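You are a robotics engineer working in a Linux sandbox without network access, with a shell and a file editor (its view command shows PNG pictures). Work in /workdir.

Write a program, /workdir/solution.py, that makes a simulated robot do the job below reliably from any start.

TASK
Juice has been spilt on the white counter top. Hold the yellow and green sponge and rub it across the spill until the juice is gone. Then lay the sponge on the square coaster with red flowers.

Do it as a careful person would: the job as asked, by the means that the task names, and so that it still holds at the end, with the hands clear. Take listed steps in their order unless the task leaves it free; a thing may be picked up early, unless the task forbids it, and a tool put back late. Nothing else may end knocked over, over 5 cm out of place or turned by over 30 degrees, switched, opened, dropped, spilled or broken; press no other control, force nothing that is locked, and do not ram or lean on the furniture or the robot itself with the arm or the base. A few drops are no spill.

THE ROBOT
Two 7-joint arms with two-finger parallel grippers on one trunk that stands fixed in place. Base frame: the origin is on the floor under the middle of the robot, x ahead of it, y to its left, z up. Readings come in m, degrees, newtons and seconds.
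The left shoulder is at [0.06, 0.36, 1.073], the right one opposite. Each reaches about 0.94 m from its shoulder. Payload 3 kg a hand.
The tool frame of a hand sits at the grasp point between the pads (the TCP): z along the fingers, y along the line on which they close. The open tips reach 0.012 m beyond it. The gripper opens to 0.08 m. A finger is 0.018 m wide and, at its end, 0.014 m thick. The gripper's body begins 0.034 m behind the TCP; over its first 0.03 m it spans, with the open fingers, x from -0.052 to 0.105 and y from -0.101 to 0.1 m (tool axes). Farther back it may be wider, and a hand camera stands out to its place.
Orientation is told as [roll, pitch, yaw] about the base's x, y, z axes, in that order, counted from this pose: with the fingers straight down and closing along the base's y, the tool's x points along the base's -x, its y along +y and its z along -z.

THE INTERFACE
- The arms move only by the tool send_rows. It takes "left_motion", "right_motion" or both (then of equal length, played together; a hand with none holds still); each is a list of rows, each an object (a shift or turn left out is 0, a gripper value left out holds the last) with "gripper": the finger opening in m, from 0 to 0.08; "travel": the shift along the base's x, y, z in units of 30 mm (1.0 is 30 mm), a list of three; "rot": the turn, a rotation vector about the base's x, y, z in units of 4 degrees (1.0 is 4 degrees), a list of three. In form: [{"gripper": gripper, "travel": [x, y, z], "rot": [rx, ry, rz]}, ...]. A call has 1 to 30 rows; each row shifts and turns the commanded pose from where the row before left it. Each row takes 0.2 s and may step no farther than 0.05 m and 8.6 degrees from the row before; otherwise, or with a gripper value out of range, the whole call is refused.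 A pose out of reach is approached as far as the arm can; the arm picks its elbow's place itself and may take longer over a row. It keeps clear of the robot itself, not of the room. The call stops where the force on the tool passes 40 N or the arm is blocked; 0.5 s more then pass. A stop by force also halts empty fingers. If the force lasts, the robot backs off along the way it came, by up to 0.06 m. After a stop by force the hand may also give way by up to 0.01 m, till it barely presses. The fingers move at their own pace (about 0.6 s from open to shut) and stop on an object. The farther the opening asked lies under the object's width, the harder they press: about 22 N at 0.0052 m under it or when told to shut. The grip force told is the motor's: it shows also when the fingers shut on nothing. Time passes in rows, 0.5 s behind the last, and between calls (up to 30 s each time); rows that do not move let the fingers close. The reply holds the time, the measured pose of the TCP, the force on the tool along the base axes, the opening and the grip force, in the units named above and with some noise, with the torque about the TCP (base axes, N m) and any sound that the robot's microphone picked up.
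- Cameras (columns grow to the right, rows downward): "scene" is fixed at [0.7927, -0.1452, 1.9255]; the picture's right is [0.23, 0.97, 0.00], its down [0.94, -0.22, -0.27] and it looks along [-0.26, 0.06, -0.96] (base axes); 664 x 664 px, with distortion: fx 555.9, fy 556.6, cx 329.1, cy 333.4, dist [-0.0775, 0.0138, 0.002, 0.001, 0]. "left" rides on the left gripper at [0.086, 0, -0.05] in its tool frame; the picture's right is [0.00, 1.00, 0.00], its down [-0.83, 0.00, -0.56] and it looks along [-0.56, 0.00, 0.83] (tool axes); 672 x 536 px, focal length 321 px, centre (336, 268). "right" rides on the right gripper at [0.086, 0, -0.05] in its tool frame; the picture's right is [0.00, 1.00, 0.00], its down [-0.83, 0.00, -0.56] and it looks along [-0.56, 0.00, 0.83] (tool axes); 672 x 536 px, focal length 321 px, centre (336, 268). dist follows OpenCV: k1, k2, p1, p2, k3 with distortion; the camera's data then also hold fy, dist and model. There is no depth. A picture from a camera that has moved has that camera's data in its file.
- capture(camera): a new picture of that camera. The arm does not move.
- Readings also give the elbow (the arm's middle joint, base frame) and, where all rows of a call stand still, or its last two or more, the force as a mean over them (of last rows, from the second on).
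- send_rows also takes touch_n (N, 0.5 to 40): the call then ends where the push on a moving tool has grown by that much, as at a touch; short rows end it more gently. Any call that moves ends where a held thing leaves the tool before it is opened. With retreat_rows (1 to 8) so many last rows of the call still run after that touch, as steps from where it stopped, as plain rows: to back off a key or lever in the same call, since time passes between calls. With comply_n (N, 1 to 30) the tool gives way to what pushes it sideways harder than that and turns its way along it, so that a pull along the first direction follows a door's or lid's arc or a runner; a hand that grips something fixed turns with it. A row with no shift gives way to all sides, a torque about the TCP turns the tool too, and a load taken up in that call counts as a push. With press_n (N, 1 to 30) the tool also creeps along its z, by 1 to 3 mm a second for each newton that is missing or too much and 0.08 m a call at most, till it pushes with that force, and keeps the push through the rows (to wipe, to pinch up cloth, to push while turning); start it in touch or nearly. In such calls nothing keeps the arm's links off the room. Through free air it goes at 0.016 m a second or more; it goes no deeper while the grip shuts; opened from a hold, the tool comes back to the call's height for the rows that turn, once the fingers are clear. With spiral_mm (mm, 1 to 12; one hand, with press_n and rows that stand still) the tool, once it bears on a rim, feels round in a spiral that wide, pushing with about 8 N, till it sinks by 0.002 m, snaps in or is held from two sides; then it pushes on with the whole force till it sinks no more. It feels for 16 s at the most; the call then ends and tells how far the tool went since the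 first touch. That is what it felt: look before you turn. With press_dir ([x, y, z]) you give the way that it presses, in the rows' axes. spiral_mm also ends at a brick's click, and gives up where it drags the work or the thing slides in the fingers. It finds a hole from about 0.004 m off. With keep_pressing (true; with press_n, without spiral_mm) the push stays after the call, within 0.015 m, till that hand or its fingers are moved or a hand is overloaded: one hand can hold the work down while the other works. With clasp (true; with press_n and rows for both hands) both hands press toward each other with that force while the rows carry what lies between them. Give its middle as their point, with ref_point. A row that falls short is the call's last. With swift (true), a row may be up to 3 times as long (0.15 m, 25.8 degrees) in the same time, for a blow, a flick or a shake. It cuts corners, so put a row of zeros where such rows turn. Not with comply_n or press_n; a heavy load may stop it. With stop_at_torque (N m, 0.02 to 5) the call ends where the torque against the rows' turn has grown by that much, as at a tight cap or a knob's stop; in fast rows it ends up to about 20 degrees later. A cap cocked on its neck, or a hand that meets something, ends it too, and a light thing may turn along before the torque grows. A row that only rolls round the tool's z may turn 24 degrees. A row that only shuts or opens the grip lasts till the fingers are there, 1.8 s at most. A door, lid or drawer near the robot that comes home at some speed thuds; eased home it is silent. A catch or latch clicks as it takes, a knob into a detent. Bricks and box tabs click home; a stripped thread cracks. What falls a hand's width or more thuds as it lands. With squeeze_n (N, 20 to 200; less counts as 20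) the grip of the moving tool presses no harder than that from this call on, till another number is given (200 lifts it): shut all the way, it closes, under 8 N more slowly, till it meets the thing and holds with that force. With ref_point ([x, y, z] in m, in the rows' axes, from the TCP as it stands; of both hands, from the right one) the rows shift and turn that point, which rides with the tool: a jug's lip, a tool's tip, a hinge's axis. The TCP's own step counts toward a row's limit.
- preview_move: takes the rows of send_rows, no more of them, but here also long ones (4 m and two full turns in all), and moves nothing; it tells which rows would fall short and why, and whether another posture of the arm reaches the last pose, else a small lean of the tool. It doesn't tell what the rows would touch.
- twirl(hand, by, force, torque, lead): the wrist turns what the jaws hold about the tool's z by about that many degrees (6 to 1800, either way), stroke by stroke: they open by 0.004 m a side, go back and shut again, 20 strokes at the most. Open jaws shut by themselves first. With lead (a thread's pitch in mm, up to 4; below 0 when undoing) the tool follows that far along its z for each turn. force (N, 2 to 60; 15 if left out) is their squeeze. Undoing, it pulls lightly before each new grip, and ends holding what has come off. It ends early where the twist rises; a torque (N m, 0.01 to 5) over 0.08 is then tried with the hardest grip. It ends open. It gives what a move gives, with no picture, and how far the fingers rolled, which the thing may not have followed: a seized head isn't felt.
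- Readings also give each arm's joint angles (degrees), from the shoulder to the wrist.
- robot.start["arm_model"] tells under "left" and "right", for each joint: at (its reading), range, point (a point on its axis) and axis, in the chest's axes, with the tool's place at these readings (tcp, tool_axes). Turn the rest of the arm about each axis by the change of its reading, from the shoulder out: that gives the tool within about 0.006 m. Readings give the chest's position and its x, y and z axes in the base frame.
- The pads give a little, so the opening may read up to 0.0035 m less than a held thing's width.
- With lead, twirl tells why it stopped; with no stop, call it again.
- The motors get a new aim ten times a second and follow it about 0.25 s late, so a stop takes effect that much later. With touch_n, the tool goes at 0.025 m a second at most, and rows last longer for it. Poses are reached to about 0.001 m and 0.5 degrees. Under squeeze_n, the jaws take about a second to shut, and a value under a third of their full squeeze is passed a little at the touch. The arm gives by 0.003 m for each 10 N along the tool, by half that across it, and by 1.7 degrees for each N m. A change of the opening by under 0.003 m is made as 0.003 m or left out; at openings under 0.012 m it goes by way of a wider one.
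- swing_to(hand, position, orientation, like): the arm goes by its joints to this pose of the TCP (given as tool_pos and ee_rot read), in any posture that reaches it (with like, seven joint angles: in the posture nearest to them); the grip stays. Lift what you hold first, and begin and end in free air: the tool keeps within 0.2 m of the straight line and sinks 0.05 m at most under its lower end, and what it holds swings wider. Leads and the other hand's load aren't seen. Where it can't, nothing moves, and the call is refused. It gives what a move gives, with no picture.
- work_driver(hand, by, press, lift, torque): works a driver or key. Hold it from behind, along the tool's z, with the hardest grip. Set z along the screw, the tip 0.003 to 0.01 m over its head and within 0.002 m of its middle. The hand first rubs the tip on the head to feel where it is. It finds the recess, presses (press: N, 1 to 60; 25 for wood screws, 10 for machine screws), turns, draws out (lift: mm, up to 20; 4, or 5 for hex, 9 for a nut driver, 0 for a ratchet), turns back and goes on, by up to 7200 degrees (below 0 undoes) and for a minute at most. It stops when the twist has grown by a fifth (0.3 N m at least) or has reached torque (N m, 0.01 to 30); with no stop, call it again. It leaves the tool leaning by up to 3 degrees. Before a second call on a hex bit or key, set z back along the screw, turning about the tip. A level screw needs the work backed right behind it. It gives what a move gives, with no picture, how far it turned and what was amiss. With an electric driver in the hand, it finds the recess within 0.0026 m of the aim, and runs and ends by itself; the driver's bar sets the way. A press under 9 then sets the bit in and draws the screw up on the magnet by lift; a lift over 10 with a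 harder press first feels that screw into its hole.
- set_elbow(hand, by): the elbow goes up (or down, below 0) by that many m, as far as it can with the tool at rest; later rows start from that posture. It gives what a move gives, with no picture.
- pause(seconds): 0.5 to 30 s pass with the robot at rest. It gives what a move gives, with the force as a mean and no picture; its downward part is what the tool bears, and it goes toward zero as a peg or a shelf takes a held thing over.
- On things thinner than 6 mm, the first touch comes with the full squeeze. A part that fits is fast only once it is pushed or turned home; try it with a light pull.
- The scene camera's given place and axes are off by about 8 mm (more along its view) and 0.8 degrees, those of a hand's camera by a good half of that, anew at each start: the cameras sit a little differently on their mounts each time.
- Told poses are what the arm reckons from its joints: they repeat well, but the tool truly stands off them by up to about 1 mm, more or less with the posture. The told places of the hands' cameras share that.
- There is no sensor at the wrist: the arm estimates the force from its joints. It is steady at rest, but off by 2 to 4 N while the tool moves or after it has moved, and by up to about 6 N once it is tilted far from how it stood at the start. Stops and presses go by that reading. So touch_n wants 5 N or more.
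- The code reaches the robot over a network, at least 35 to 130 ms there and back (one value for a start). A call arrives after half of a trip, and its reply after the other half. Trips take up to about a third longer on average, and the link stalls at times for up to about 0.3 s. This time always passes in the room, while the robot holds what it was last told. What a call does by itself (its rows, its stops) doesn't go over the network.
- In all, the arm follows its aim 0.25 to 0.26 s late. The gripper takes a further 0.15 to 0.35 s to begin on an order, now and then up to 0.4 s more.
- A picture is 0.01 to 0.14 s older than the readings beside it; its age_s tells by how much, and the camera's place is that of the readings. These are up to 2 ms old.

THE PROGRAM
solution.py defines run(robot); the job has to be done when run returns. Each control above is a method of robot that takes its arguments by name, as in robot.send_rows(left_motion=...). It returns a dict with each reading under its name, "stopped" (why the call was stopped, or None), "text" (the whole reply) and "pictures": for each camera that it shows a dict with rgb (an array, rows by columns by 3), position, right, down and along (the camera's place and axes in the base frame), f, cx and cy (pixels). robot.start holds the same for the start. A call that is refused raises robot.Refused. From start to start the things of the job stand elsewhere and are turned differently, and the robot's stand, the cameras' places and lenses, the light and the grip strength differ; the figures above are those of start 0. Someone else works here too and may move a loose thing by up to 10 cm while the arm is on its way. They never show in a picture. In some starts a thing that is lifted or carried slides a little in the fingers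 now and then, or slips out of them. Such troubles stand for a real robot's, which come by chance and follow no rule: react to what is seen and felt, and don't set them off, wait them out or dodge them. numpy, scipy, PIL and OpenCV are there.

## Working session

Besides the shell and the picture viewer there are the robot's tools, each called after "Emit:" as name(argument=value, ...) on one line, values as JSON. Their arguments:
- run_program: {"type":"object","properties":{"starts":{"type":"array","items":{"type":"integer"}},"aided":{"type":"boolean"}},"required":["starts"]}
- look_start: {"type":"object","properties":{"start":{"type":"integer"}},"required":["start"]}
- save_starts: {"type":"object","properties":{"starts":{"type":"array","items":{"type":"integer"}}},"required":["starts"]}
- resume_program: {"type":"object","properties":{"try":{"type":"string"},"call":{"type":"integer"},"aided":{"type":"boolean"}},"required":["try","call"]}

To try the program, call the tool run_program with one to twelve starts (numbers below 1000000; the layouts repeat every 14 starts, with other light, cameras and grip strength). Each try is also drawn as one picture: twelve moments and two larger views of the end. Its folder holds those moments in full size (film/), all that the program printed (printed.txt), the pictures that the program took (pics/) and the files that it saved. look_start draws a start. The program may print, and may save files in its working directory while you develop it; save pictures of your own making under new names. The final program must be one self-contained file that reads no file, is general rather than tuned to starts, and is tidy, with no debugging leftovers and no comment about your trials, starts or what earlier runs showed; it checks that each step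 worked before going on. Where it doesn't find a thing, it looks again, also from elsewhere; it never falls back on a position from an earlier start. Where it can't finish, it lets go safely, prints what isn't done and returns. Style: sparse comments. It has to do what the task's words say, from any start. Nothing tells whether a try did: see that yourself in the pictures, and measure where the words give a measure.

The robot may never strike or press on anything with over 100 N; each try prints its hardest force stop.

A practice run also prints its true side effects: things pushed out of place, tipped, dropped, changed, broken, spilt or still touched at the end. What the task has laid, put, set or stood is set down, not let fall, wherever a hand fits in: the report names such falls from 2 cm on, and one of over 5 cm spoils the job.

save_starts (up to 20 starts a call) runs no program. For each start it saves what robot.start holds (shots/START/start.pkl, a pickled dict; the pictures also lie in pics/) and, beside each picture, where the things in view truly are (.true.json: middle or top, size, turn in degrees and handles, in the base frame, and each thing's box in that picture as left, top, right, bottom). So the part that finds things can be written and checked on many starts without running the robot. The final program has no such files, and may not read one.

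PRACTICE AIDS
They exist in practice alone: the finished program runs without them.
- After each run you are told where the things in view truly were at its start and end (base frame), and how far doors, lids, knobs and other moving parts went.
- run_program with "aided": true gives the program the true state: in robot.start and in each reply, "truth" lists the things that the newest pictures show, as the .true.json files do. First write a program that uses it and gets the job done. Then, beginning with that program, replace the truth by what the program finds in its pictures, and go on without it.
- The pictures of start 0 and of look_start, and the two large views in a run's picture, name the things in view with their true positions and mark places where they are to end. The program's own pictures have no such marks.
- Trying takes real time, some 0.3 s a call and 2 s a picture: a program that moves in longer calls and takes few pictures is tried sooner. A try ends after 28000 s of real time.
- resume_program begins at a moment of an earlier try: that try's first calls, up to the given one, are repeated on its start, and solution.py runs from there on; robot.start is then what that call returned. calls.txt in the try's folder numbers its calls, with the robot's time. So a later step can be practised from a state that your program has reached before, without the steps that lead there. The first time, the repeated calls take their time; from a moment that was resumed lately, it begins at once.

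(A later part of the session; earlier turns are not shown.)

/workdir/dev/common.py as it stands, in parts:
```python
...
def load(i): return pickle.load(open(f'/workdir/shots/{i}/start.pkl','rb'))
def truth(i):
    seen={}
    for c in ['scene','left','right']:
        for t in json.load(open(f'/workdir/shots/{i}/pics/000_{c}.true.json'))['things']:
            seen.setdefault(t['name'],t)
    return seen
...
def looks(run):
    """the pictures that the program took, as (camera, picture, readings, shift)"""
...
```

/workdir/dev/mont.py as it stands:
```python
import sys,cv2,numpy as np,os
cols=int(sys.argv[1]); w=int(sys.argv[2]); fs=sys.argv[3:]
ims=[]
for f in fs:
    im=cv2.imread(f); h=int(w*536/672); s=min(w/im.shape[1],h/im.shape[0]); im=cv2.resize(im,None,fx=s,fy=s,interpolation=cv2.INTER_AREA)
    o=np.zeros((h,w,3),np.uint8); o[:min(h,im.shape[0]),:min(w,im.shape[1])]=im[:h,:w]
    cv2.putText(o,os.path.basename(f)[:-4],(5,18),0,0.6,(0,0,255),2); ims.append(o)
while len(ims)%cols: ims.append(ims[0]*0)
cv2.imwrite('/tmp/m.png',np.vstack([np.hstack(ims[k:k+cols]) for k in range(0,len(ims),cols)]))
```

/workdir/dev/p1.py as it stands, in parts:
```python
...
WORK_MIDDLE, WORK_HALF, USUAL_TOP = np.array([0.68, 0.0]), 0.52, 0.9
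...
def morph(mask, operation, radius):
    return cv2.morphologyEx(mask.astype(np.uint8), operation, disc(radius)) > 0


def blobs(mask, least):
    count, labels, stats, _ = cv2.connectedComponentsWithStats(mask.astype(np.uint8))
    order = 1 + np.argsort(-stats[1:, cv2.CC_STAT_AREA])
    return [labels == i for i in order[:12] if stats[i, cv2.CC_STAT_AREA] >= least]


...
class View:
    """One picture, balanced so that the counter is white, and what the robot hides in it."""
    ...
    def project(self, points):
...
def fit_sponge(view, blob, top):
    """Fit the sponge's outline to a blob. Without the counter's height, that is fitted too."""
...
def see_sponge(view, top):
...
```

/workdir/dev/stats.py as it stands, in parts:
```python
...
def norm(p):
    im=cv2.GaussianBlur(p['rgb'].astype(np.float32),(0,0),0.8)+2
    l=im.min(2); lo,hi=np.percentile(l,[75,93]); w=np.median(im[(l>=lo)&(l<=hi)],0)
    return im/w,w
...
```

```bash
cd /workdir; head -32 runs/009_start123/debug.txt | cut -c1-170; P=runs/009_start123/pics; ls $P | grep png | head -20 | tr '\n' ' '; python3 dev/mont.py 3 500 $(ls $P/*.png | head -6)
```

```text
    3.8 right [0.3406, -0.4496, 1.3296] [-0.1, -11.9, 48.0] F [-1.0, 0.0, -1.3] g 0.08 0.0 q4 121.3 q7 -53.5 
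    7.1 left [0.3404, 0.449, 1.3308] [0.1, -12.2, -48.0] F [1.5, -0.8, 0.4] g 0.08 0.1 q4 121.0 q7 -47.5 
  look 0 ['scene', 'right', 'left']
  coaster [('scene', None, None, [0.4, 0.94, 0.94]), ('right', None, None, [0.13, 0.02, 1.0]), ('left', None, None, [0.31, 0.53, 1.0])]
survey 0.720814622359729 [ 0.8081 -0.1164] 2588 None
  look 3 ['scene', 'right', 'left']
  look 6 ['scene', 'right', 'left']
  route 0 [0. 3. 3. 3. 3.]
    30.6 right [0.758, -0.3223, 1.0449] [-0.1, -0.1, 45.1] F [-0.4, -0.6, 0.2] g 0.08 0.0 q4 82.4 q7 -45.6 
  look 9 ['right']
  look 10 ['scene']
  route 0 [0. 3. 3. 3. 3.]
    34.8 right [0.7083, -0.0731, 1.0439] [-0.1, 0.3, 44.9] F [-0.6, 0.1, -0.6] g 0.08 0.1 q4 78.8 q7 -23.3 
  look 11 ['right']
  look 12 ['scene']
  route 0 [0. 3. 3. 3. 3.]
    38.3 right [0.4081, 0.0277, 1.0441] [-0.1, 0.0, 45.0] F [0.2, -0.9, -0.6] g 0.08 0.0 q4 126.2 q7 3.0 
  look 13 ['right']
  look 14 ['scene']
    43.1 right [0.3404, -0.4506, 1.3292] [0.1, -11.9, 48.2] F [0.0, -0.1, -1.5] g 0.08 0.1 q4 120.5 q7 -37.2 
  route 0 [0. 3. 3. 3. 3.]
    45.8 left [0.6582, 0.3549, 1.1297] [1.6, -3.5, -45.2] F [-1.8, -2.7, 1.2] g 0.0798 0.1 q4 104.8 q7 -47.2 stopped in row 11 (left hand): the force on the tool passed i
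  look 15 ['left']
time: 45.8
left_tool_pos: [0.6582, 0.3549, 1.1297]
left_ee_rot: [1.6, -3.5, -45.2]
left_ft_force: [-1.8, -2.7, 1.2]
left_wrist_torque: [0.21, -0.05, 0.21]
left_grip_width: 0.0798
left_grip_force: 0.1
left_joint angles: [24.6, 5.2, -25.4, 104.8, 3.9, 67.0, -47.2]
left_elbow: [0.168, 0.3491, 1.381]
000_left.png 000_right.png 000_scene.png 004_scene.png 005_right.png 006_left.png 007_scene.png 008_right.png 009_left.png 010_scene.png 011_right.png 012_left.png 016_right.png 017_scene.png 020_right.png 021_scene.png 024_right.png 025_scene.png 030_left.png 033_scene.png 
```

View /tmp/m.png

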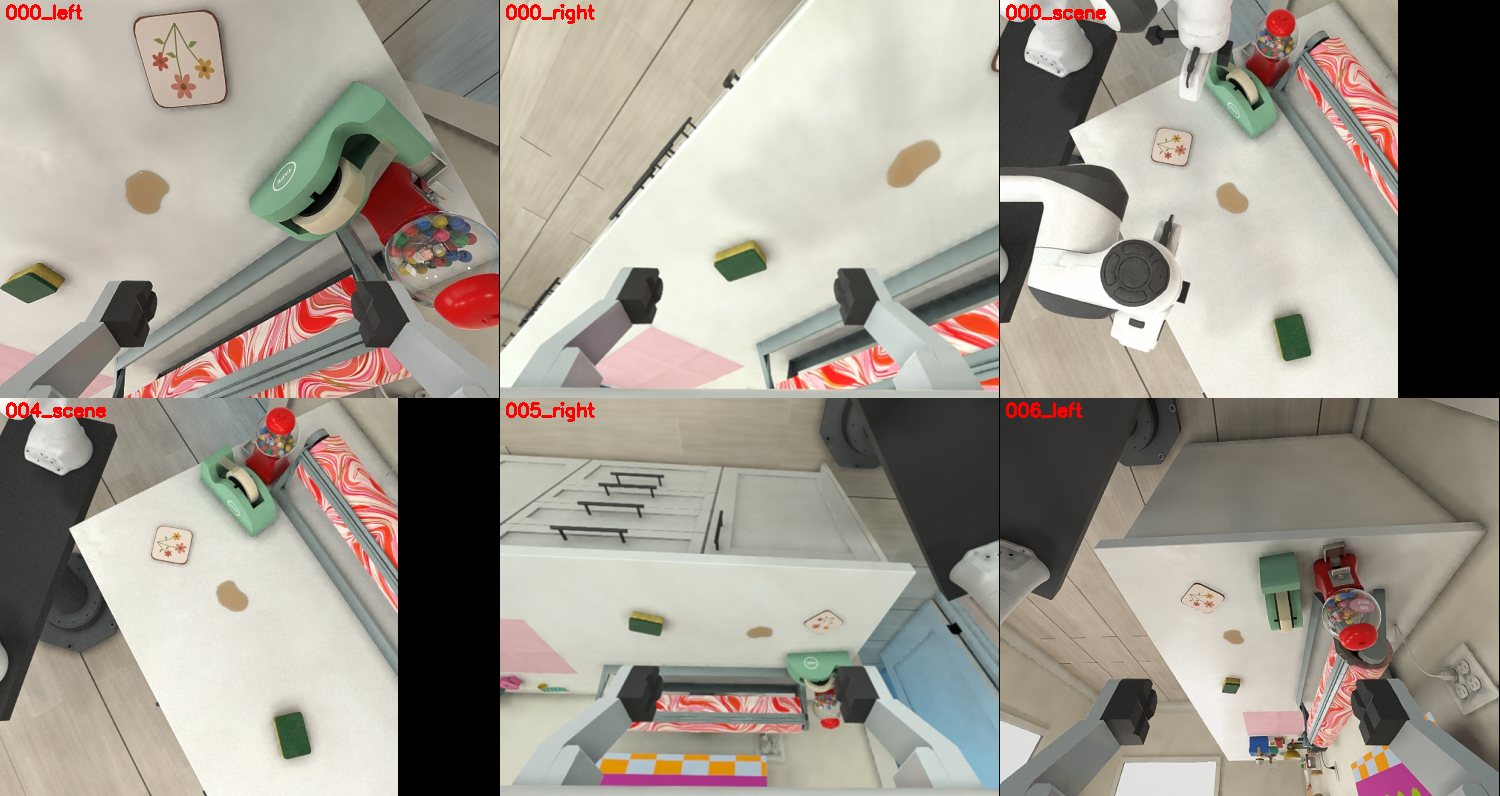

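```bash
cd /workdir/dev; cat > t9.py <<'EOF'
import sys
from common import *
from p1 import *
np.set_printoptions(precision=3,suppress=True,legacy="1.25")
L=looks('009_start123')[:3]
for l in L:
    v=View(*l); s=see_sponge(v,None); print(v.camera,s, s and v.project(s.centre), see_sponge(v,0.91))
EOF
python3 t9.py; rm -f ../runs/009_start123/pics/[1-9]*
```

```text
scene Sponge(centre=array([ 0.896, -0.313,  0.932]), yaw=117.46001604633389, lie='flat', sigma=0.023697000086030748) [484.442 560.94 ] Sponge(centre=array([ 0.901, -0.313,  0.91 ]), yaw=117.57748304128842, lie='flat', sigma=0.023885434133614835)
right Sponge(centre=array([ 0.923, -0.294,  0.888]), yaw=119.74174732231, lie='flat', sigma=0.013770667813375874) [198.981 298.678] Sponge(centre=array([ 0.892, -0.304,  0.91 ]), yaw=119.45463026680629, lie='flat', sigma=0.013213865477870268)
left Sponge(centre=array([0.571, 0.293, 0.912]), yaw=52.334812456417595, lie='flat', sigma=0.007473590152280795) [374.421 225.966] Sponge(centre=array([0.572, 0.292, 0.91 ]), yaw=52.34634615245974, lie='flat', sigma=0.007496422894114997)
```

```bash
cd /workdir/dev; cat > t8.py <<'EOF'
import glob,pickle
from multiprocessing import Pool
from common import *
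from p1 import *
def feats(v,n,tag,moved=False):
    t=truth(n%14); out=[]
    green=(v.red < -0.2) & (v.blue < -0.14) & (v.light < 0.52)
    for core in blobs(v.sponge,150):
        whole=ndimage.binary_propagation(core,mask=v.sponge_or_like)
        for k,b in enumerate((whole,core) if whole.sum()<2.5*core.sum() else (core,)):
            around = morph(b, cv2.MORPH_DILATE, 8) & ~morph(b, cv2.MORPH_DILATE, 4)
            s=fit_sponge(v,b,0.91) or fit_sponge(v,b,None)
            if not s or np.abs(s.centre[:2]-WORK_MIDDLE).max()>WORK_HALF or not 0.7<s.centre[2]<1.08: continue
            true=min(np.linalg.norm(s.centre[:2]-t[x]['centre'][:2]) for x in ('sponge','floral coaster'))<0.06
            m=b&green
            big=ndimage.binary_propagation(b,mask=morph(v.red<-0.09,cv2.MORPH_OPEN,1)|b).sum()/b.sum()
            out.append((true,(v.red[around]<-0.15).mean(),np.median(v.blue[m]/v.red[m]) if m.sum()>10 else np.nan,np.median(v.light[m]) if m.sum()>10 else np.nan,big,m.sum()/b.sum(),b.sum(),s.lie,tag,v.camera))
            break
    return out
def job(a):
    if isinstance(a,int):
        d=load(a); return sum((feats(View(c,p,d),a,a) for c,p in d['pictures'].items()),[])
    try: L=looks(a)
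    except AssertionError: return []
    L=[l for l in (L[:14] if '123' in a else L) if l[2]['right_grip_width']>0.07 and l[2]['left_grip_width']>0.07]
    return sum((feats(View(*l),int(a.split('start')[1]),l[1]['path'][14:]) for l in L),[])
if __name__=='__main__':
    R=sum(Pool(4).map(job,list(range(54))+[r.split('/')[-1] for r in glob.glob('/workdir/runs/00[89]_*')]),[])
    np.set_printoptions(precision=2,suppress=True,legacy="1.25")
    T=np.array([r[1:7] for r in R if r[0]],float); print(len(T),'around ratio light big greenfrac n'); print(np.nanpercentile(T,[0,2,10,50,90,98,100],axis=0))
    for r in R:
        if not r[0]: print(np.array(r[1:7]),r[7:])
EOF
nproc; time python3 t8.py
```

```text
2
247 around ratio light big greenfrac n
[[    0.       0.67     0.24     1.       0.42   422.  ]
 [    0.       0.69     0.26     1.       0.5    622.56]
 [    0.       0.72     0.3      1.       0.57  1076.  ]
 [    0.       0.77     0.36     1.       0.79  2567.  ]
 [    0.       0.82     0.44     1.02     0.95 22999.8 ]
 [    0.       0.85     0.47     1.03     0.98 39588.92]
 [    0.       0.96     0.5      7.41     0.98 49014.  ]]
[   0.      0.8     0.5     1.01    0.47 2533.  ] ('flat', 13, 'left')
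[  0.     0.63   0.47   1.05   0.41 562.  ] ('flat', '008_start7/pics/006_left.png', 'left')
[  0.     0.65   0.47   1.05   0.43 558.  ] ('flat', '008_start7/pics/009_left.png', 'left')
[   0.24    0.43    0.51    2.03    0.67 2063.  ] ('flat', '009_start123/pics/006_left.png', 'left')
[  0.     0.8    0.49   1.04   0.44 351.  ] ('flat', '009_start123/pics/006_left.png', 'left')
[   0.      0.78    0.36    1.      0.95 3470.  ] ('flat', '009_start123/pics/007_scene.png', 'scene')
[   0.24    0.42    0.51    2.04    0.66 2058.  ] ('flat', '009_start123/pics/009_left.png', 'left')
[  0.     0.82   0.49   1.04   0.44 351.  ] ('flat', '009_start123/pics/009_left.png', 'left')
[   0.      0.78    0.36    1.      0.94 3479.  ] ('flat', '009_start123/pics/010_scene.png', 'scene')
[   0.24    0.42    0.5     2.03    0.69 2069.  ] ('flat', '009_start123/pics/012_left.png', 'left')
[  0.     0.81   0.49   1.05   0.44 350.  ] ('flat', '009_start123/pics/012_left.png', 'left')
[   0.      0.78    0.34    1.      0.95 3461.  ] ('flat', '009_start123/pics/017_scene.png', 'scene')
[   0.      0.78    0.35    1.      0.95 3469.  ] ('flat', '009_start123/pics/021_scene.png', 'scene')
[  0.     0.78   0.51   1.06   0.39 419.  ] ('flat', '008_start0/pics/005_left.png', 'left')
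[  0.     0.79   0.49   1.06   0.44 463.  ] ('flat', '008_start13/pics/006_left.png', 'left')
[  0.     0.79   0.49   1.05   0.46 463.  ] ('flat', '008_start13/pics/009_left.png', 'left')
[    0.       0.84     0.29     1.       0.79 22757.  ] ('flat', '008_start13/pics/066_right.png', 'right')
[  0.     0.63   0.37   1.06   0.58 756.  ] ('flat', '008_start13/pics/067_left.png', 'left')
[    0.       0.81     0.27     1.       0.98 18703.  ] ('flat', '008_start13/pics/072_left.png', 'left')
[    0.       0.8      0.27     1.       0.98 40838.  ] ('flat', '008_start13/pics/075_left.png', 'left')
[  0.     0.82   0.5    1.03   0.31 354.  ] ('flat', '008_start1/pics/006_left.png', 'left')
[  0.     0.84   0.5    1.05   0.3  351.  ] ('flat', '008_start1/pics/009_left.png', 'left')
[  0.     0.75   0.49   1.03   0.41 428.  ] ('flat', '009_start111/pics/006_left.png', 'left')
[  0.     0.74   0.49   1.03   0.41 430.  ] ('flat', '009_start111/pics/009_left.png', 'left')
[   0.      0.8     0.25    1.      0.93 2103.  ] ('flat', '009_start111/pics/054_scene.png', 'scene')
[    0.       0.82     0.3      1.       0.8  23156.  ] ('flat', '009_start111/pics/055_right.png', 'right')
[  0.     0.64   0.38   1.03   0.55 730.  ] ('flat', '009_start111/pics/056_left.png', 'left')
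[    0.       0.8      0.28     1.       0.98 16533.  ] ('flat', '009_start111/pics/061_left.png', 'left')
[    0.       0.8      0.28     1.       0.98 36826.  ] ('flat', '009_start111/pics/065_left.png', 'left')
[  0.     0.77   0.51   1.     0.35 442.  ] ('flat', '009_start112/pics/006_left.png', 'left')
[  0.     0.77   0.51   1.     0.35 439.  ] ('flat', '009_start112/pics/009_left.png', 'left')
real	5m8.442s
user	9m59.005s
sys	0m3.078s
```

```bash
cd /workdir; ls; ls dev; wc -l dev/p1.py dev/p2.py; cat dev/p1.py
```

```text
dev
pics
runs
shots
solution.py
start0
base.py
build.sh
common.py
dbg.py
mont.py
p1.py
p1_v1.py
p2.py
p2_v1.py
stats.py
sum.sh
t1.py
t2.py
t3.py
t4.py
t5.py
t6.py
t7.py
t8.py
t9.py
  549 dev/p1.py
  584 dev/p2.py
 1133 total
"""Wipe the juice off the counter with the sponge, then lay the sponge on the coaster.

A pose is [x, y, z, roll, pitch, yaw] of a TCP (m, degrees), with the yaw not wrapped.
"""
import re
from collections import Counter, namedtuple

import cv2
import numpy as np
from scipy import ndimage
from scipy.optimize import least_squares
from scipy.spatial.transform import Rotation

SPONGE = np.array([0.090, 0.060, 0.032])
SPONGE_CORNER = 0.005
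COASTER_SIDE, COASTER_CORNER, COASTER_THICK = 0.095, 0.015, 0.004

SIDE = {"right": -1, "left": 1}
OPEN, PINCH = 0.08, 0.04
CARRY, HOVER, TIP_GAP = 0.028, 0.10, 0.008
WORK_MIDDLE, WORK_HALF, USUAL_TOP = np.array([0.68, 0.0]), 0.52, 0.9
MOST_PASSES, MOST_SETBACKS, MOST_STEPS = 6, 10, 40

# Where the finger pads show in a hand camera that sits truly: middle (camera axes), distance apart.
PAD_MIDDLE, PAD_SPAN = np.array([0.0, 0.0422, 0.0941]), 0.09

# Pitch of the hand, and how far the sponge's middle lies ahead of the TCP. Leaning adds reach.
# The camera sticks out on one side, so a steep lean needs the hand turned half round (pitch > 0).
LEANS = [(0, 0.0), (-10, 0.0), (-19, 0.006), (20, -0.004), (30, -0.01), (36, -0.016), (41, -0.021)]
BARRED = 100.0

# The hand as balls: x, y, z (tool frame) and radius.
HAND_BALLS = np.array(
    [[0, y, -0.064, 0.036] for y in (-0.07, -0.035, 0, 0.035, 0.07)]
    + [[0, 0, z, 0.055] for z in (-0.12, -0.16, -0.2, -0.24)]
    + [[0.086, 0, -0.052, 0.024], [0.06, 0, -0.095, 0.025], [-0.034, 0, -0.056, 0.028]])

Sponge = namedtuple("Sponge", "centre yaw lie sigma")
Coaster = namedtuple("Coaster", "centre yaw sigma score")
Grip = namedtuple("Grip", "hand pitch ahead")

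GRIPS = [Grip(hand, *lean) for hand in SIDE for lean in LEANS]
HALF_TURNS = np.array([-360, -180, 0, 180, 360])


# ---------------------------------------------------------------- geometry

def tool_axes(poses):
    turn = Rotation.from_euler("xyz", np.asarray(poses)[..., 3:], degrees=True)
    return turn.as_matrix() * [-1, 1, -1]


def heading(yaw):
    return np.stack([np.cos(np.radians(yaw)), np.sin(np.radians(yaw))], -1)


def wrap(angle, period=360):
    return (angle + period / 2) % period - period / 2


def unit(vector):
    return vector / max(np.linalg.norm(vector), 1e-9)


def shoulder(hand):
    return np.array([0.06, 0.36 * SIDE[hand], 1.073])


def finger_balls(opening):
    return np.array([[0, s * (opening / 2 + out), z, radius] for s in (-1, 1) for z, out, radius in
                     ((0.005, 0.006, 0.014), (-0.007, 0.008, 0.015), (-0.019, 0.012, 0.018),
                      (-0.03, 0.016, 0.02))])


def place_balls(balls, poses):
    centres = poses[..., None, :3] + np.einsum("...ij,kj->...ki", tool_axes(poses), balls[:, :3])
    return centres, balls[:, 3]


def wrist(hand, poses):
    """The wrist's centre and the angle of the last joint."""
    axes = tool_axes(poses)
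    on_axis = poses[..., :3] - 0.207 * axes[..., 2]
    back = np.einsum("...i,...ij->...j", shoulder(hand) - on_axis, axes)
    angle = np.degrees(np.arctan2(back[..., 1], back[..., 0]))
    centre = on_axis + 0.088 * np.einsum("...ij,...j->...i", axes[..., :2], heading(angle))
    out = poses[..., :2] - shoulder(hand)[:2]
    rough = poses[..., 5] - np.degrees(np.arctan2(out[..., 1], out[..., 0]))
    return centre, SIDE[hand] * (rough + wrap(angle - rough))


def read_pose(readings, hand):
    return np.array([*readings[hand + "_tool_pos"], *readings[hand + "_ee_rot"]], float)


def disc(radius):
    size = 2 * max(1, int(round(radius))) + 1
    return cv2.getStructuringElement(cv2.MORPH_ELLIPSE, (size, size))


def morph(mask, operation, radius):
    return cv2.morphologyEx(mask.astype(np.uint8), operation, disc(radius)) > 0


def blobs(mask, least):
    count, labels, stats, _ = cv2.connectedComponentsWithStats(mask.astype(np.uint8))
    order = 1 + np.argsort(-stats[1:, cv2.CC_STAT_AREA])
    return [labels == i for i in order[:12] if stats[i, cv2.CC_STAT_AREA] >= least]


def grid(centre, half, step, z):
    ticks = np.arange(-round(half / step), round(half / step) + 1) * step
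    x, y = np.meshgrid(centre[0] + ticks, centre[1] + ticks, indexing="ij")
    return np.stack([x, y, np.full_like(x, z)], -1)


def coaster_distance(points, centre, yaw):
    """Signed distance from the coaster's rim."""
    local = (points[..., :2] - centre) @ np.stack([heading(yaw), heading(yaw + 90)], 1)
    over = np.abs(local) - (COASTER_SIDE / 2 - COASTER_CORNER)
    return (np.linalg.norm(np.maximum(over, 0), axis=-1) + np.minimum(over.max(-1), 0)
            - COASTER_CORNER)


# ---------------------------------------------------------------- pictures

class View:
    """One picture, balanced so that the counter is white, and what the robot hides in it."""

    def __init__(self, camera, picture, readings, shift=None):
        self.camera, self.shot = camera, (camera, picture, readings)
        self.axes = np.array([picture[k] for k in ("right", "down", "along")], float)
        self.position = np.array(picture["position"], float)
        self.slack = 0.03 if camera == "scene" else 0.007
        if shift is not None:
            self.position += shift @ self.axes
            self.slack /= 3
        self.focal = np.array([picture["f"], picture.get("fy", picture["f"])], float)
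        self.middle = np.array([picture["cx"], picture["cy"]], float)
        self.dist = np.array(picture.get("dist", np.zeros(5)), float)
        rgb = cv2.GaussianBlur(np.asarray(picture["rgb"], np.float32)[..., :3], (0, 0), 0.8) + 2
        self.size = np.array(rgb.shape[1::-1])
        self.hidden = self._robot_mask(readings)

        shown = rgb[~self.hidden] if self.hidden.mean() < 0.9 else rgb.reshape(-1, 3)
        light = shown.min(1)
        low, high = np.percentile(light, [78, 94])
        self.rgb = rgb / np.median(shown[(light >= low) & (light <= high)], 0)
        self.light = self.rgb[..., 1]
        self.red = np.log(self.rgb[..., 0] / self.light)
        self.blue = np.log(self.rgb[..., 2] / self.light)
        yellow = (self.blue < -0.42) & (np.abs(self.red) < 0.2)
        green = (self.red < -0.2) & (self.blue < -0.14) & (self.light < 0.52)
        dull_green = (self.red < -0.09) & (self.blue < -0.07) & (self.light < 0.6)
        self.sponge, self.sponge_or_like = (morph(morph(g | yellow, cv2.MORPH_CLOSE, 2), cv2.MORPH_OPEN, 2)
                                            for g in (green, dull_green))
        self.bare = (np.abs(self.red) < 0.08) & (np.abs(self.blue) < 0.09) & (self.light > 0.5)

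    def _robot_mask(self, readings):
        width, height = self.size
        u, v = np.meshgrid(np.arange(1.5, width, 4), np.arange(1.5, height, 4))
        rays = self.rays(np.stack([u, v], -1))
        mask = np.zeros(u.shape, bool)
        for hand in SIDE:
            pose = read_pose(readings, hand)
            balls = finger_balls(readings[hand + "_grip_width"])
            if hand != self.camera:
                balls = np.vstack([balls, HAND_BALLS])
            centres, radii = place_balls(balls, pose)
            if hand != self.camera:
                elbow = np.array(readings[hand + "_elbow"], float)
                links = np.vstack([np.linspace(shoulder(hand) - [0, 0, 0.3], shoulder(hand), 4),
                                   np.linspace(shoulder(hand), elbow, 5),
                                   np.linspace(elbow, wrist(hand, pose)[0], 7)])
                centres = np.vstack([centres, links])
                radii = np.r_[radii + 0.005 + self.slack / 2, np.full(len(links), 0.115)]
            offsets = centres - self.position
            depth = rays @ offsets.T
            mask |= ((depth > 0) & ((offsets ** 2).sum(1) - depth ** 2 < radii ** 2)).any(-1)
        return cv2.resize(mask.astype(np.uint8), (width, height), interpolation=cv2.INTER_NEAREST) > 0

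    def rays(self, pixels):
        flat = ((pixels - self.middle) / self.focal).reshape(-1, 1, 2)
        flat = cv2.undistortPoints(flat, np.eye(3), self.dist).reshape(pixels.shape)
        rays = flat @ self.axes[:2] + self.axes[2]
        return rays / np.linalg.norm(rays, axis=-1, keepdims=True)

    def project(self, points):
        local = (points - self.position) @ self.axes.T
        depth = np.maximum(local[..., 2], 1e-4)
        x, y = (np.clip(local[..., i] / depth, -2, 2) for i in (0, 1))
        k1, k2, p1, p2, k3 = self.dist
        r2 = np.minimum(x * x + y * y, 2)
        gain = 1 + r2 * (k1 + r2 * (k2 + r2 * k3))
        bent = np.stack([x * gain + 2 * p1 * x * y + p2 * (r2 + 2 * x * x),
                         y * gain + 2 * p2 * x * y + p1 * (r2 + 2 * y * y)], -1)
        return bent * self.focal + self.middle

    def sample(self, points, *images):
        """The images' values at a 2-D array of points; zero outside the picture."""
        pixels = self.project(points).astype(np.float32)
        values = [cv2.remap(i.astype(np.float32), pixels, None, cv2.INTER_LINEAR) for i in images]
        return [v > 0.5 if i.dtype == bool else v for i, v in zip(images, values)]

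    def sigma(self, point):
        """How far off a point on the counter may be seen."""
        offset = np.asarray(point) - self.position
        distance = np.linalg.norm(offset)
        return (self.slack / 2 + 0.008 * distance) * distance / max(-offset[2], 0.01)

    def silhouette(self, points):
        outline = cv2.convexHull(np.rint(self.project(points)).astype(np.int32))
        return cv2.fillConvexPoly(np.zeros(self.light.shape, np.uint8), outline, 1) > 0

    def clutter(self, top, sponge=None):
        """Large coloured things, with their dark parts, other than the juice, the floor and a sponge."""
        per_metre = self.focal[0] / (1.2 * max(self.position[2] - top, 0.15))
        counts = ~self.hidden
        if sponge:
            counts &= ~morph(self.silhouette(sponge_points(*sponge[:3])), cv2.MORPH_DILATE, 6)
        mask = ((self.red < -0.09) | (self.red > 0.28)) & (self.light + self.rgb[..., 0] > 0.35)
        mask = morph(morph(mask & counts, cv2.MORPH_OPEN, 1), cv2.MORPH_CLOSE, 0.012 * per_metre)
        mask = sum(blobs(mask, 0.003 * per_metre ** 2), np.zeros_like(mask))
        mask |= morph(mask, cv2.MORPH_DILATE, 0.025 * per_metre) & (self.light < 0.4) & counts
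        mask = ndimage.binary_fill_holes(morph(mask, cv2.MORPH_CLOSE, 0.025 * per_metre))
        return morph(mask, cv2.MORPH_DILATE, (self.slack + 0.002) * per_metre)

    def mount_error(self):
        """The hand camera's shift on its mount (camera axes), from its open pads; or None."""
        dark = (self.light < 0.45) & (np.abs(self.red) < 0.18) & (np.abs(self.blue) < 0.18)
        pads = []
        for side in (-1, 1):
            pad = PAD_MIDDLE + [side * PAD_SPAN / 2, 0, 0]
            expected = pad[:2] / pad[2] * self.focal + self.middle
            for blob in blobs(morph(dark, cv2.MORPH_OPEN, 6), 2500):
                v, u = np.nonzero(blob)
                centre = np.array([u.mean(), v.mean()])
                if np.linalg.norm(centre - expected) < 55 and np.ptp(u) < 85 and np.ptp(v) < 110:
                    pads.append((centre, len(u)))
                    break
        if len(pads) < 2 or not 0.88 < pads[0][1] / pads[1][1] < 1.14:
            return None
        a, b = ((centre - self.middle) / self.focal for centre, _ in pads)
        return PAD_MIDDLE - np.r_[(a + b) / 2, 1] * PAD_SPAN / np.linalg.norm(a - b)


# ---------------------------------------------------------------- the sponge

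LIES = {"flat": (0, 1, 2), "side": (0, 2, 1), "end": (1, 2, 0)}


def sponge_points(centre, yaw, lie="flat"):
    """Points on the sponge's edges; centre is the middle of its underside."""
    arcs = np.array([(SPONGE[:2] / 2 - SPONGE_CORNER) * np.sign(heading(corner))
                     + SPONGE_CORNER * heading(corner + a)
                     for corner in (45, 135, 225, 315) for a in (-45, -15, 15, 45)])
    local = np.vstack([np.c_[arcs, np.full(len(arcs), s * SPONGE[2] / 2)] for s in (-1, 1)])
    local = local[:, LIES[lie]]
    flat = local[:, :2] @ np.stack([heading(yaw), heading(yaw + 90)])
    return np.c_[flat, local[:, 2] - local[:, 2].min()] + centre


def fit_sponge(view, blob, top):
    """Fit the sponge's outline to a blob. Without the counter's height, that is fitted too."""
    outline = max(cv2.findContours(blob.astype(np.uint8), cv2.RETR_EXTERNAL,
                                   cv2.CHAIN_APPROX_NONE)[0], key=len)[:, 0]
    normals = heading(np.arange(0, 360, 10))
    extremes = outline[np.argmax(outline @ normals.T, 0)]
    support = (extremes * normals).sum(1) + 0.5
    beyond = np.rint(extremes + 4 * normals).astype(int)
    free = ((beyond >= 0) & (beyond < view.size)).all(1)
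    if view.camera != "scene":
        free[free] = ~view.hidden[beyond[free, 1], beyond[free, 0]]
    if free.mean() < 0.7:
        return None
    ray = view.rays(outline.mean(0)[None])[0]
    if ray[2] > -0.2:
        return None
    if top is None:
        distance = view.focal[0] * np.sqrt(SPONGE[0] * SPONGE[1] / blob.sum()) / (ray @ view.axes[2]) ** 1.5
    else:
        distance = (top + SPONGE[2] / 2 - view.position[2]) / ray[2]
    guess = view.position + distance * ray - [0, 0, SPONGE[2] / 2]

    def misfit(p, lie):
        centre = [p[0], p[1], p[3] if top is None else top]
        pixels = view.project(sponge_points(centre, np.degrees(p[2]), lie))
        return ((pixels @ normals.T).max(0) - support)[free]

    best = None
    for lie in (["flat"] if top is None else LIES):
        for yaw in np.radians([0, 60, 120]):
            first = [*guess[:2], yaw, guess[2]][:4 if top is None else 3]
            fit = least_squares(misfit, first, args=(lie,), x_scale="jac", max_nfev=25)
            error = np.sqrt(np.mean(fit.fun ** 2)) * (1 if lie == "flat" else 1.5)
            if best is None or error < best[0]:
                best = error, fit.x, lie
    error, p, lie = best
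    if error > 0.7 + 0.025 * np.sqrt(blob.sum()):
        return None
    centre = np.array([p[0], p[1], p[3] if top is None else top])
    return Sponge(centre, np.degrees(p[2]), lie, view.sigma(centre))


def see_sponge(view, top):
    for core in blobs(view.sponge, 150):
        # Seen at a slant, the green face pales.
        whole = ndimage.binary_propagation(core, mask=view.sponge_or_like)
        for blob in (whole, core) if whole.sum() < 2.5 * core.sum() else (core,):
            around = morph(blob, cv2.MORPH_DILATE, 8) & ~morph(blob, cv2.MORPH_DILATE, 4)
            if (view.red[around] < -0.15).mean() > 0.25:
                continue
            sponge = fit_sponge(view, blob, top)
            if sponge and 0.7 < sponge.centre[2] < 1.08 and \
                    np.abs(sponge.centre[:2] - WORK_MIDDLE).max() < WORK_HALF:
                return sponge
    return None


def sponge_overlap(view, centre, yaw):
    """How well the picture agrees with the sponge being at a pose, from 0 to 1."""
    expected = view.silhouette(sponge_points(centre, yaw))
    near = ndimage.maximum_filter(expected, 81) & ~view.hidden
    expected &= near
    seen = ndimage.binary_propagation(view.sponge & expected, mask=view.sponge_or_like) & near
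    return (seen & expected).sum() / max((seen | expected).sum(), 1)


def counter_height(views):
    """The height of the sponge's underside, from its size and the crossing of the views."""
    weight, total = np.zeros((3, 3)), np.zeros(3)
    for view in views:
        sponge = see_sponge(view, None)
        if sponge:
            distance = np.linalg.norm(sponge.centre - view.position)
            along = np.outer(*[(sponge.centre - view.position) / distance] * 2)
            own = ((np.eye(3) - along) / (view.slack / 2 + 0.008 * distance) ** 2
                   + along / (view.slack / 2 + 0.04 * distance ** 2) ** 2)
            weight, total = weight + own, total + own @ sponge.centre
    return np.linalg.solve(weight, total)[2] if weight.any() else None


# ---------------------------------------------------------------- the coaster

def match_coaster(view, around, half, step, yaws, top):
    """The best fit of a dark rim round a pinkish face: score, place, yaw and what the face shows."""
    reach = 0.07
    points = grid(around, half + reach, step, top + COASTER_THICK)
    covered = morph(view.sponge, cv2.MORPH_DILATE, 4)
    if view.camera != "scene":
        covered |= view.hidden
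    light, red, shown = view.sample(points, view.light, view.red, ~covered)
    usable = morph(shown, cv2.MORPH_ERODE, 0.002 / step)
    closed = cv2.morphologyEx(light, cv2.MORPH_CLOSE, disc(0.006 / step))
    line = np.clip((1 - light / np.maximum(closed, 0.05)) / 0.15, 0, 1) * usable
    slope = np.array(np.gradient(cv2.GaussianBlur(red, (0, 0), max(0.0015 / step, 0.8)), step))
    slope = (slope * usable / np.maximum(np.hypot(*slope), 8)).astype(np.float32)
    patch = grid((0, 0), reach, step, 0)
    edge = len(patch) // 2
    best = (-np.inf,)
    for yaw in yaws:
        distance = coaster_distance(patch, 0, yaw)
        inward = -np.array(np.gradient(distance, step))
        rim, outside, beside = (band / band.sum() for band in (
            np.exp(-((distance - at) / max(0.0015, step)) ** 2) for at in (0, 0.002, 0.01)))
        score = (cv2.filter2D(line.astype(np.float32), -1, rim - beside)
                 + sum(cv2.filter2D(s, -1, outside * n) for s, n in zip(slope, inward))
                 - 0.4 * cv2.filter2D(usable.astype(np.float32), -1, rim))[edge:-edge, edge:-edge] / 1.6
        i, j = np.unravel_index(np.argmax(score), score.shape)
        if score[i, j] > best[0]:
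            best = score[i, j], points[i + edge, j + edge, :2], yaw
    score, centre, yaw = best
    face = coaster_distance(points, centre, yaw) < -0.006
    flowers = (face & shown & (red > 0.2)).sum() / face.sum()
    return score, centre, yaw, flowers, shown[face].mean()


def see_coaster(view, top, near=None):
    """The coaster anywhere in the view, or close to a place where it may be partly covered."""
    anywhere = near is None
    if anywhere:
        near = match_coaster(view, WORK_MIDDLE, WORK_HALF, 0.003, range(0, 90, 10), top)[1]
    _, centre, yaw, _, _ = match_coaster(view, near, 0.05, 0.002, range(0, 90, 6), top)
    score, centre, yaw, flowers, shown = match_coaster(
        view, centre, 0.006, 0.001, yaw + np.arange(-4, 5, 2), top)
    view.dbg = (score, flowers, shown)
    if score < (0.4 if anywhere else 0.17) or flowers > 0.3:
        return None
    if flowers < 0.02 and (anywhere or shown > 0.8):
        return None
    return Coaster(centre, yaw, view.sigma([*centre, top]) / min(1, score / 0.6), score)


def agree(a, b):
    return np.linalg.norm(a.centre - b.centre) < 2.5 * max(a.sigma, b.sigma)


def combine(sightings):
    """The weighted middle of the sightings that agree with the surest one."""
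    sightings = sorted(filter(None, sightings), key=lambda s: s.sigma)
    if not sightings:
        return None
    best = sightings[0]
    alike = [s for s in sightings if agree(s, best)]
    weights = [s.sigma ** -2 for s in alike]
    return best._replace(centre=np.average([s.centre for s in alike], 0, weights))


# ---------------------------------------------------------------- the juice

def see_spill(view, top):
    """The points of a puddle that the view shows whole, with bare counter round it."""
    step = 0.002
    points = grid(WORK_MIDDLE, WORK_HALF, step, top)
    wet = (view.red > 0.06) & (view.red < 0.3) & (view.blue < -0.1) & (view.blue > -0.42)
    clear = view.bare if view.camera == "scene" else view.bare & ~view.hidden
    wet, clear = view.sample(points, wet & (view.light > 0.4), clear)
    for blob in blobs(morph(wet, cv2.MORPH_OPEN, 2), 0.0008 / step ** 2):
        around = morph(blob, cv2.MORPH_DILATE, 7) & ~morph(blob, cv2.MORPH_DILATE, 4)
        if clear[around].mean() > 0.9:
            return points[blob][:, :2]
    return None


def see_residue(view, spill, coaster, top):
    """Juice left at and round the spill, and the share of that area that the view shows."""
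    step = 0.001
    points = grid(spill.mean(0), np.ptp(spill, axis=0).max() / 2 + 0.07, step, top)
    other = morph(view.sponge, cv2.MORPH_DILATE, 6) | view.hidden | view.clutter(top)
    warmth, red, shown = view.sample(points, view.red - view.blue, view.red, ~other)
    shown = morph(shown, cv2.MORPH_ERODE, 3)
    if coaster:
        shown &= coaster_distance(points, coaster.centre, coaster.yaw) > 0.008 + 2 * view.sigma(points[0, 0])
    marks = np.zeros(shown.shape, bool)
    marks[tuple(np.rint((spill - points[0, 0, :2]) / step).astype(int).T)] = True
    away = ndimage.distance_transform_edt(~marks) * step
    if not shown.any():
        return np.empty((0, 2)), 0.0
    warmth = cv2.GaussianBlur(warmth, (0, 0), 1) - np.median(warmth[shown])
    wet = shown & (away < 0.05) & (warmth > 0.09) & (red > np.median(red[shown]) + 0.025)
    return points[morph(wet, cv2.MORPH_OPEN, 1)][:, :2], shown[away < 0.008].mean()


# ---------------------------------------------------------------- planning

class Room:
    """What stands on the counter, carved from a block of cells, and where the counter is bare."""
    STEP = 0.01

    def __init__(self, top, views):
        plan = grid(WORK_MIDDLE, WORK_HALF, self.STEP, top)
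        cells = plan[:, :, None] + np.outer(0.015 + self.STEP * np.arange(26), [0, 0, 1])
        self.origin = cells[0, 0, 0]
        free = np.zeros(cells.shape[:3], bool)
        taken = {view.camera: free.copy() for view in views}
        bare, warm = np.zeros((2, *plan.shape[:2]), bool)
        for view in views:
            clutter = view.clutter(top, see_sponge(view, top))
            clear = ~clutter & ~view.hidden
            seen = view.sample(cells.reshape(len(cells), -1, 3), clutter, clear)
            taken[view.camera] |= seen[0].reshape(free.shape)
            free |= seen[1].reshape(free.shape)
            tinted = cv2.GaussianBlur(view.red - view.blue, (0, 0), 2) > 0.06
            tinted &= ~morph(view.sponge, cv2.MORPH_DILATE, 8)
            seen = view.sample(plan, (view.bare | view.sponge) & clear, tinted & clear)
            bare, warm = bare | seen[0], warm | seen[1]
        solid = (np.sum(list(taken.values()), 0) >= 2) & ~free
        # Nothing hangs in the air far from its foot.
        solid &= morph(solid[..., :8].any(-1), cv2.MORPH_DILATE, 0.03 / self.STEP)[..., None]
        self.distance = ndimage.distance_transform_edt(~solid, self.STEP) if solid.any() else np.ones(solid.shape)
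        self.bare_radius = ndimage.distance_transform_edt(morph(bare & ~warm, cv2.MORPH_CLOSE, 1), self.STEP)

    def gap(self, centres, radii):
        index = np.moveaxis((centres - self.origin) / self.STEP, -1, 0)
        above = np.maximum(index[2] - self.distance.shape[2] + 1, 0) * self.STEP
        distance = ndimage.map_coordinates(self.distance, index, order=1, mode="nearest")
        return (np.hypot(distance, above) - radii).min(-1)

    def bare_round(self, places):
        """The radius of bare counter round each place."""
        index = np.moveaxis((places - self.origin[:2]) / self.STEP, -1, 0)
        return ndimage.map_coordinates(self.bare_radius, index, order=1)

    def strain(self, hand, poses):
        """A cost for poses near the end of the reach, of the wrist's turn, or near the clutter."""
        centre, last_joint = wrist(hand, poses)
        stretch = np.linalg.norm(shoulder(hand) - centre, axis=-1)
        forearm = centre[..., None, :] + (shoulder(hand) - centre)[..., None, :] * [[0], [0.1], [0.2]]
        gap = np.minimum(self.gap(*place_balls(np.vstack([HAND_BALLS, finger_balls(0.07)]), poses)),
                         self.gap(forearm, 0.07))
        twist = np.maximum(-185 - last_joint, last_joint - 95)
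        excess = np.maximum([(stretch - 0.675) / 0.02, (0.04 - gap) / 0.018, twist / 10], 0)
        return (excess ** 2).sum(0) + BARRED * ((stretch > 0.713) | (gap < -0.004) | (twist > 16))


def all_yaws(hand, step):
    return -SIDE[hand] * np.arange(-150.0, 290.0, step)


def grip_pose(grip, places, yaws, z):
    """The pose that has the held sponge's middle over a place and its underside at z."""
    places, yaws = np.asarray(places)[..., :2], np.asarray(yaws, float)
    flat = places - grip.ahead * heading(yaws)
    lean = np.radians(abs(grip.pitch))
    poses = np.zeros(flat.shape[:-1] + (6,))
    poses[..., :2], poses[..., 4], poses[..., 5] = flat, grip.pitch, yaws
    poses[..., 2] = z + TIP_GAP + 0.012 * np.cos(lean) + 0.009 * np.sin(lean)
    return poses


def raised(pose, height):
    return pose + [0, 0, height, 0, 0, 0]


def drawn_back(pose, height):
    """The pose lifted by a height, half along the fingers."""
    fingers = tool_axes(pose)[:, 2]
    return pose + np.r_[0.5 * height * fingers[:2] / fingers[2], height, 0, 0, 0]


def strokes(wet, yaw):
    """A zigzag of the sponge's middle that sweeps the wet points with some overlap."""
    frame = np.stack([heading(yaw), heading(yaw + 90)])
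    low, high = (wet @ frame.T).min(0), (wet @ frame.T).max(0)
    spread = max((high[0] - low[0]) / 2 - 0.016, 0.006)
    lanes = (low[0] + high[0]) / 2 + np.linspace(-spread, spread, 1 + int(np.ceil(spread / 0.015)))
    half = max((high[1] - low[1]) / 2 + 0.008, 0.03)
    ends = (low[1] + high[1]) / 2 + np.array([-half, half])
    return np.array([(a, b) for i, a in enumerate(lanes) for b in ends[::(-1) ** i]]) @ frame


def between(waypoints, step, turn):
    """The poses along straight legs, no more than a step and a turn apart."""
    poses = [waypoints[0]]
    for a, b in zip(waypoints, waypoints[1:]):
        count = max(np.linalg.norm(b[:3] - a[:3]) / step, np.linalg.norm(b[3:] - a[3:]) / turn, 1)
        poses += list(np.linspace(a, b, int(np.ceil(count)) + 1)[1:])
    return np.array(poses)


def rows_along(poses):
    turns = Rotation.from_euler("xyz", poses[:, 3:], degrees=True)
    turns = (turns[1:] * turns[:-1].inv()).as_rotvec(degrees=True)
    return [{"travel": (shift / 0.03).tolist(), "rot": (turn / 4).tolist()}
            for shift, turn in zip(np.diff(poses[:, :3], axis=0), turns)]


def parking(hand):
    return np.array([0.34, 0.45 * SIDE[hand], 1.33, 0, -12, -48 * SIDE[hand]])
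```

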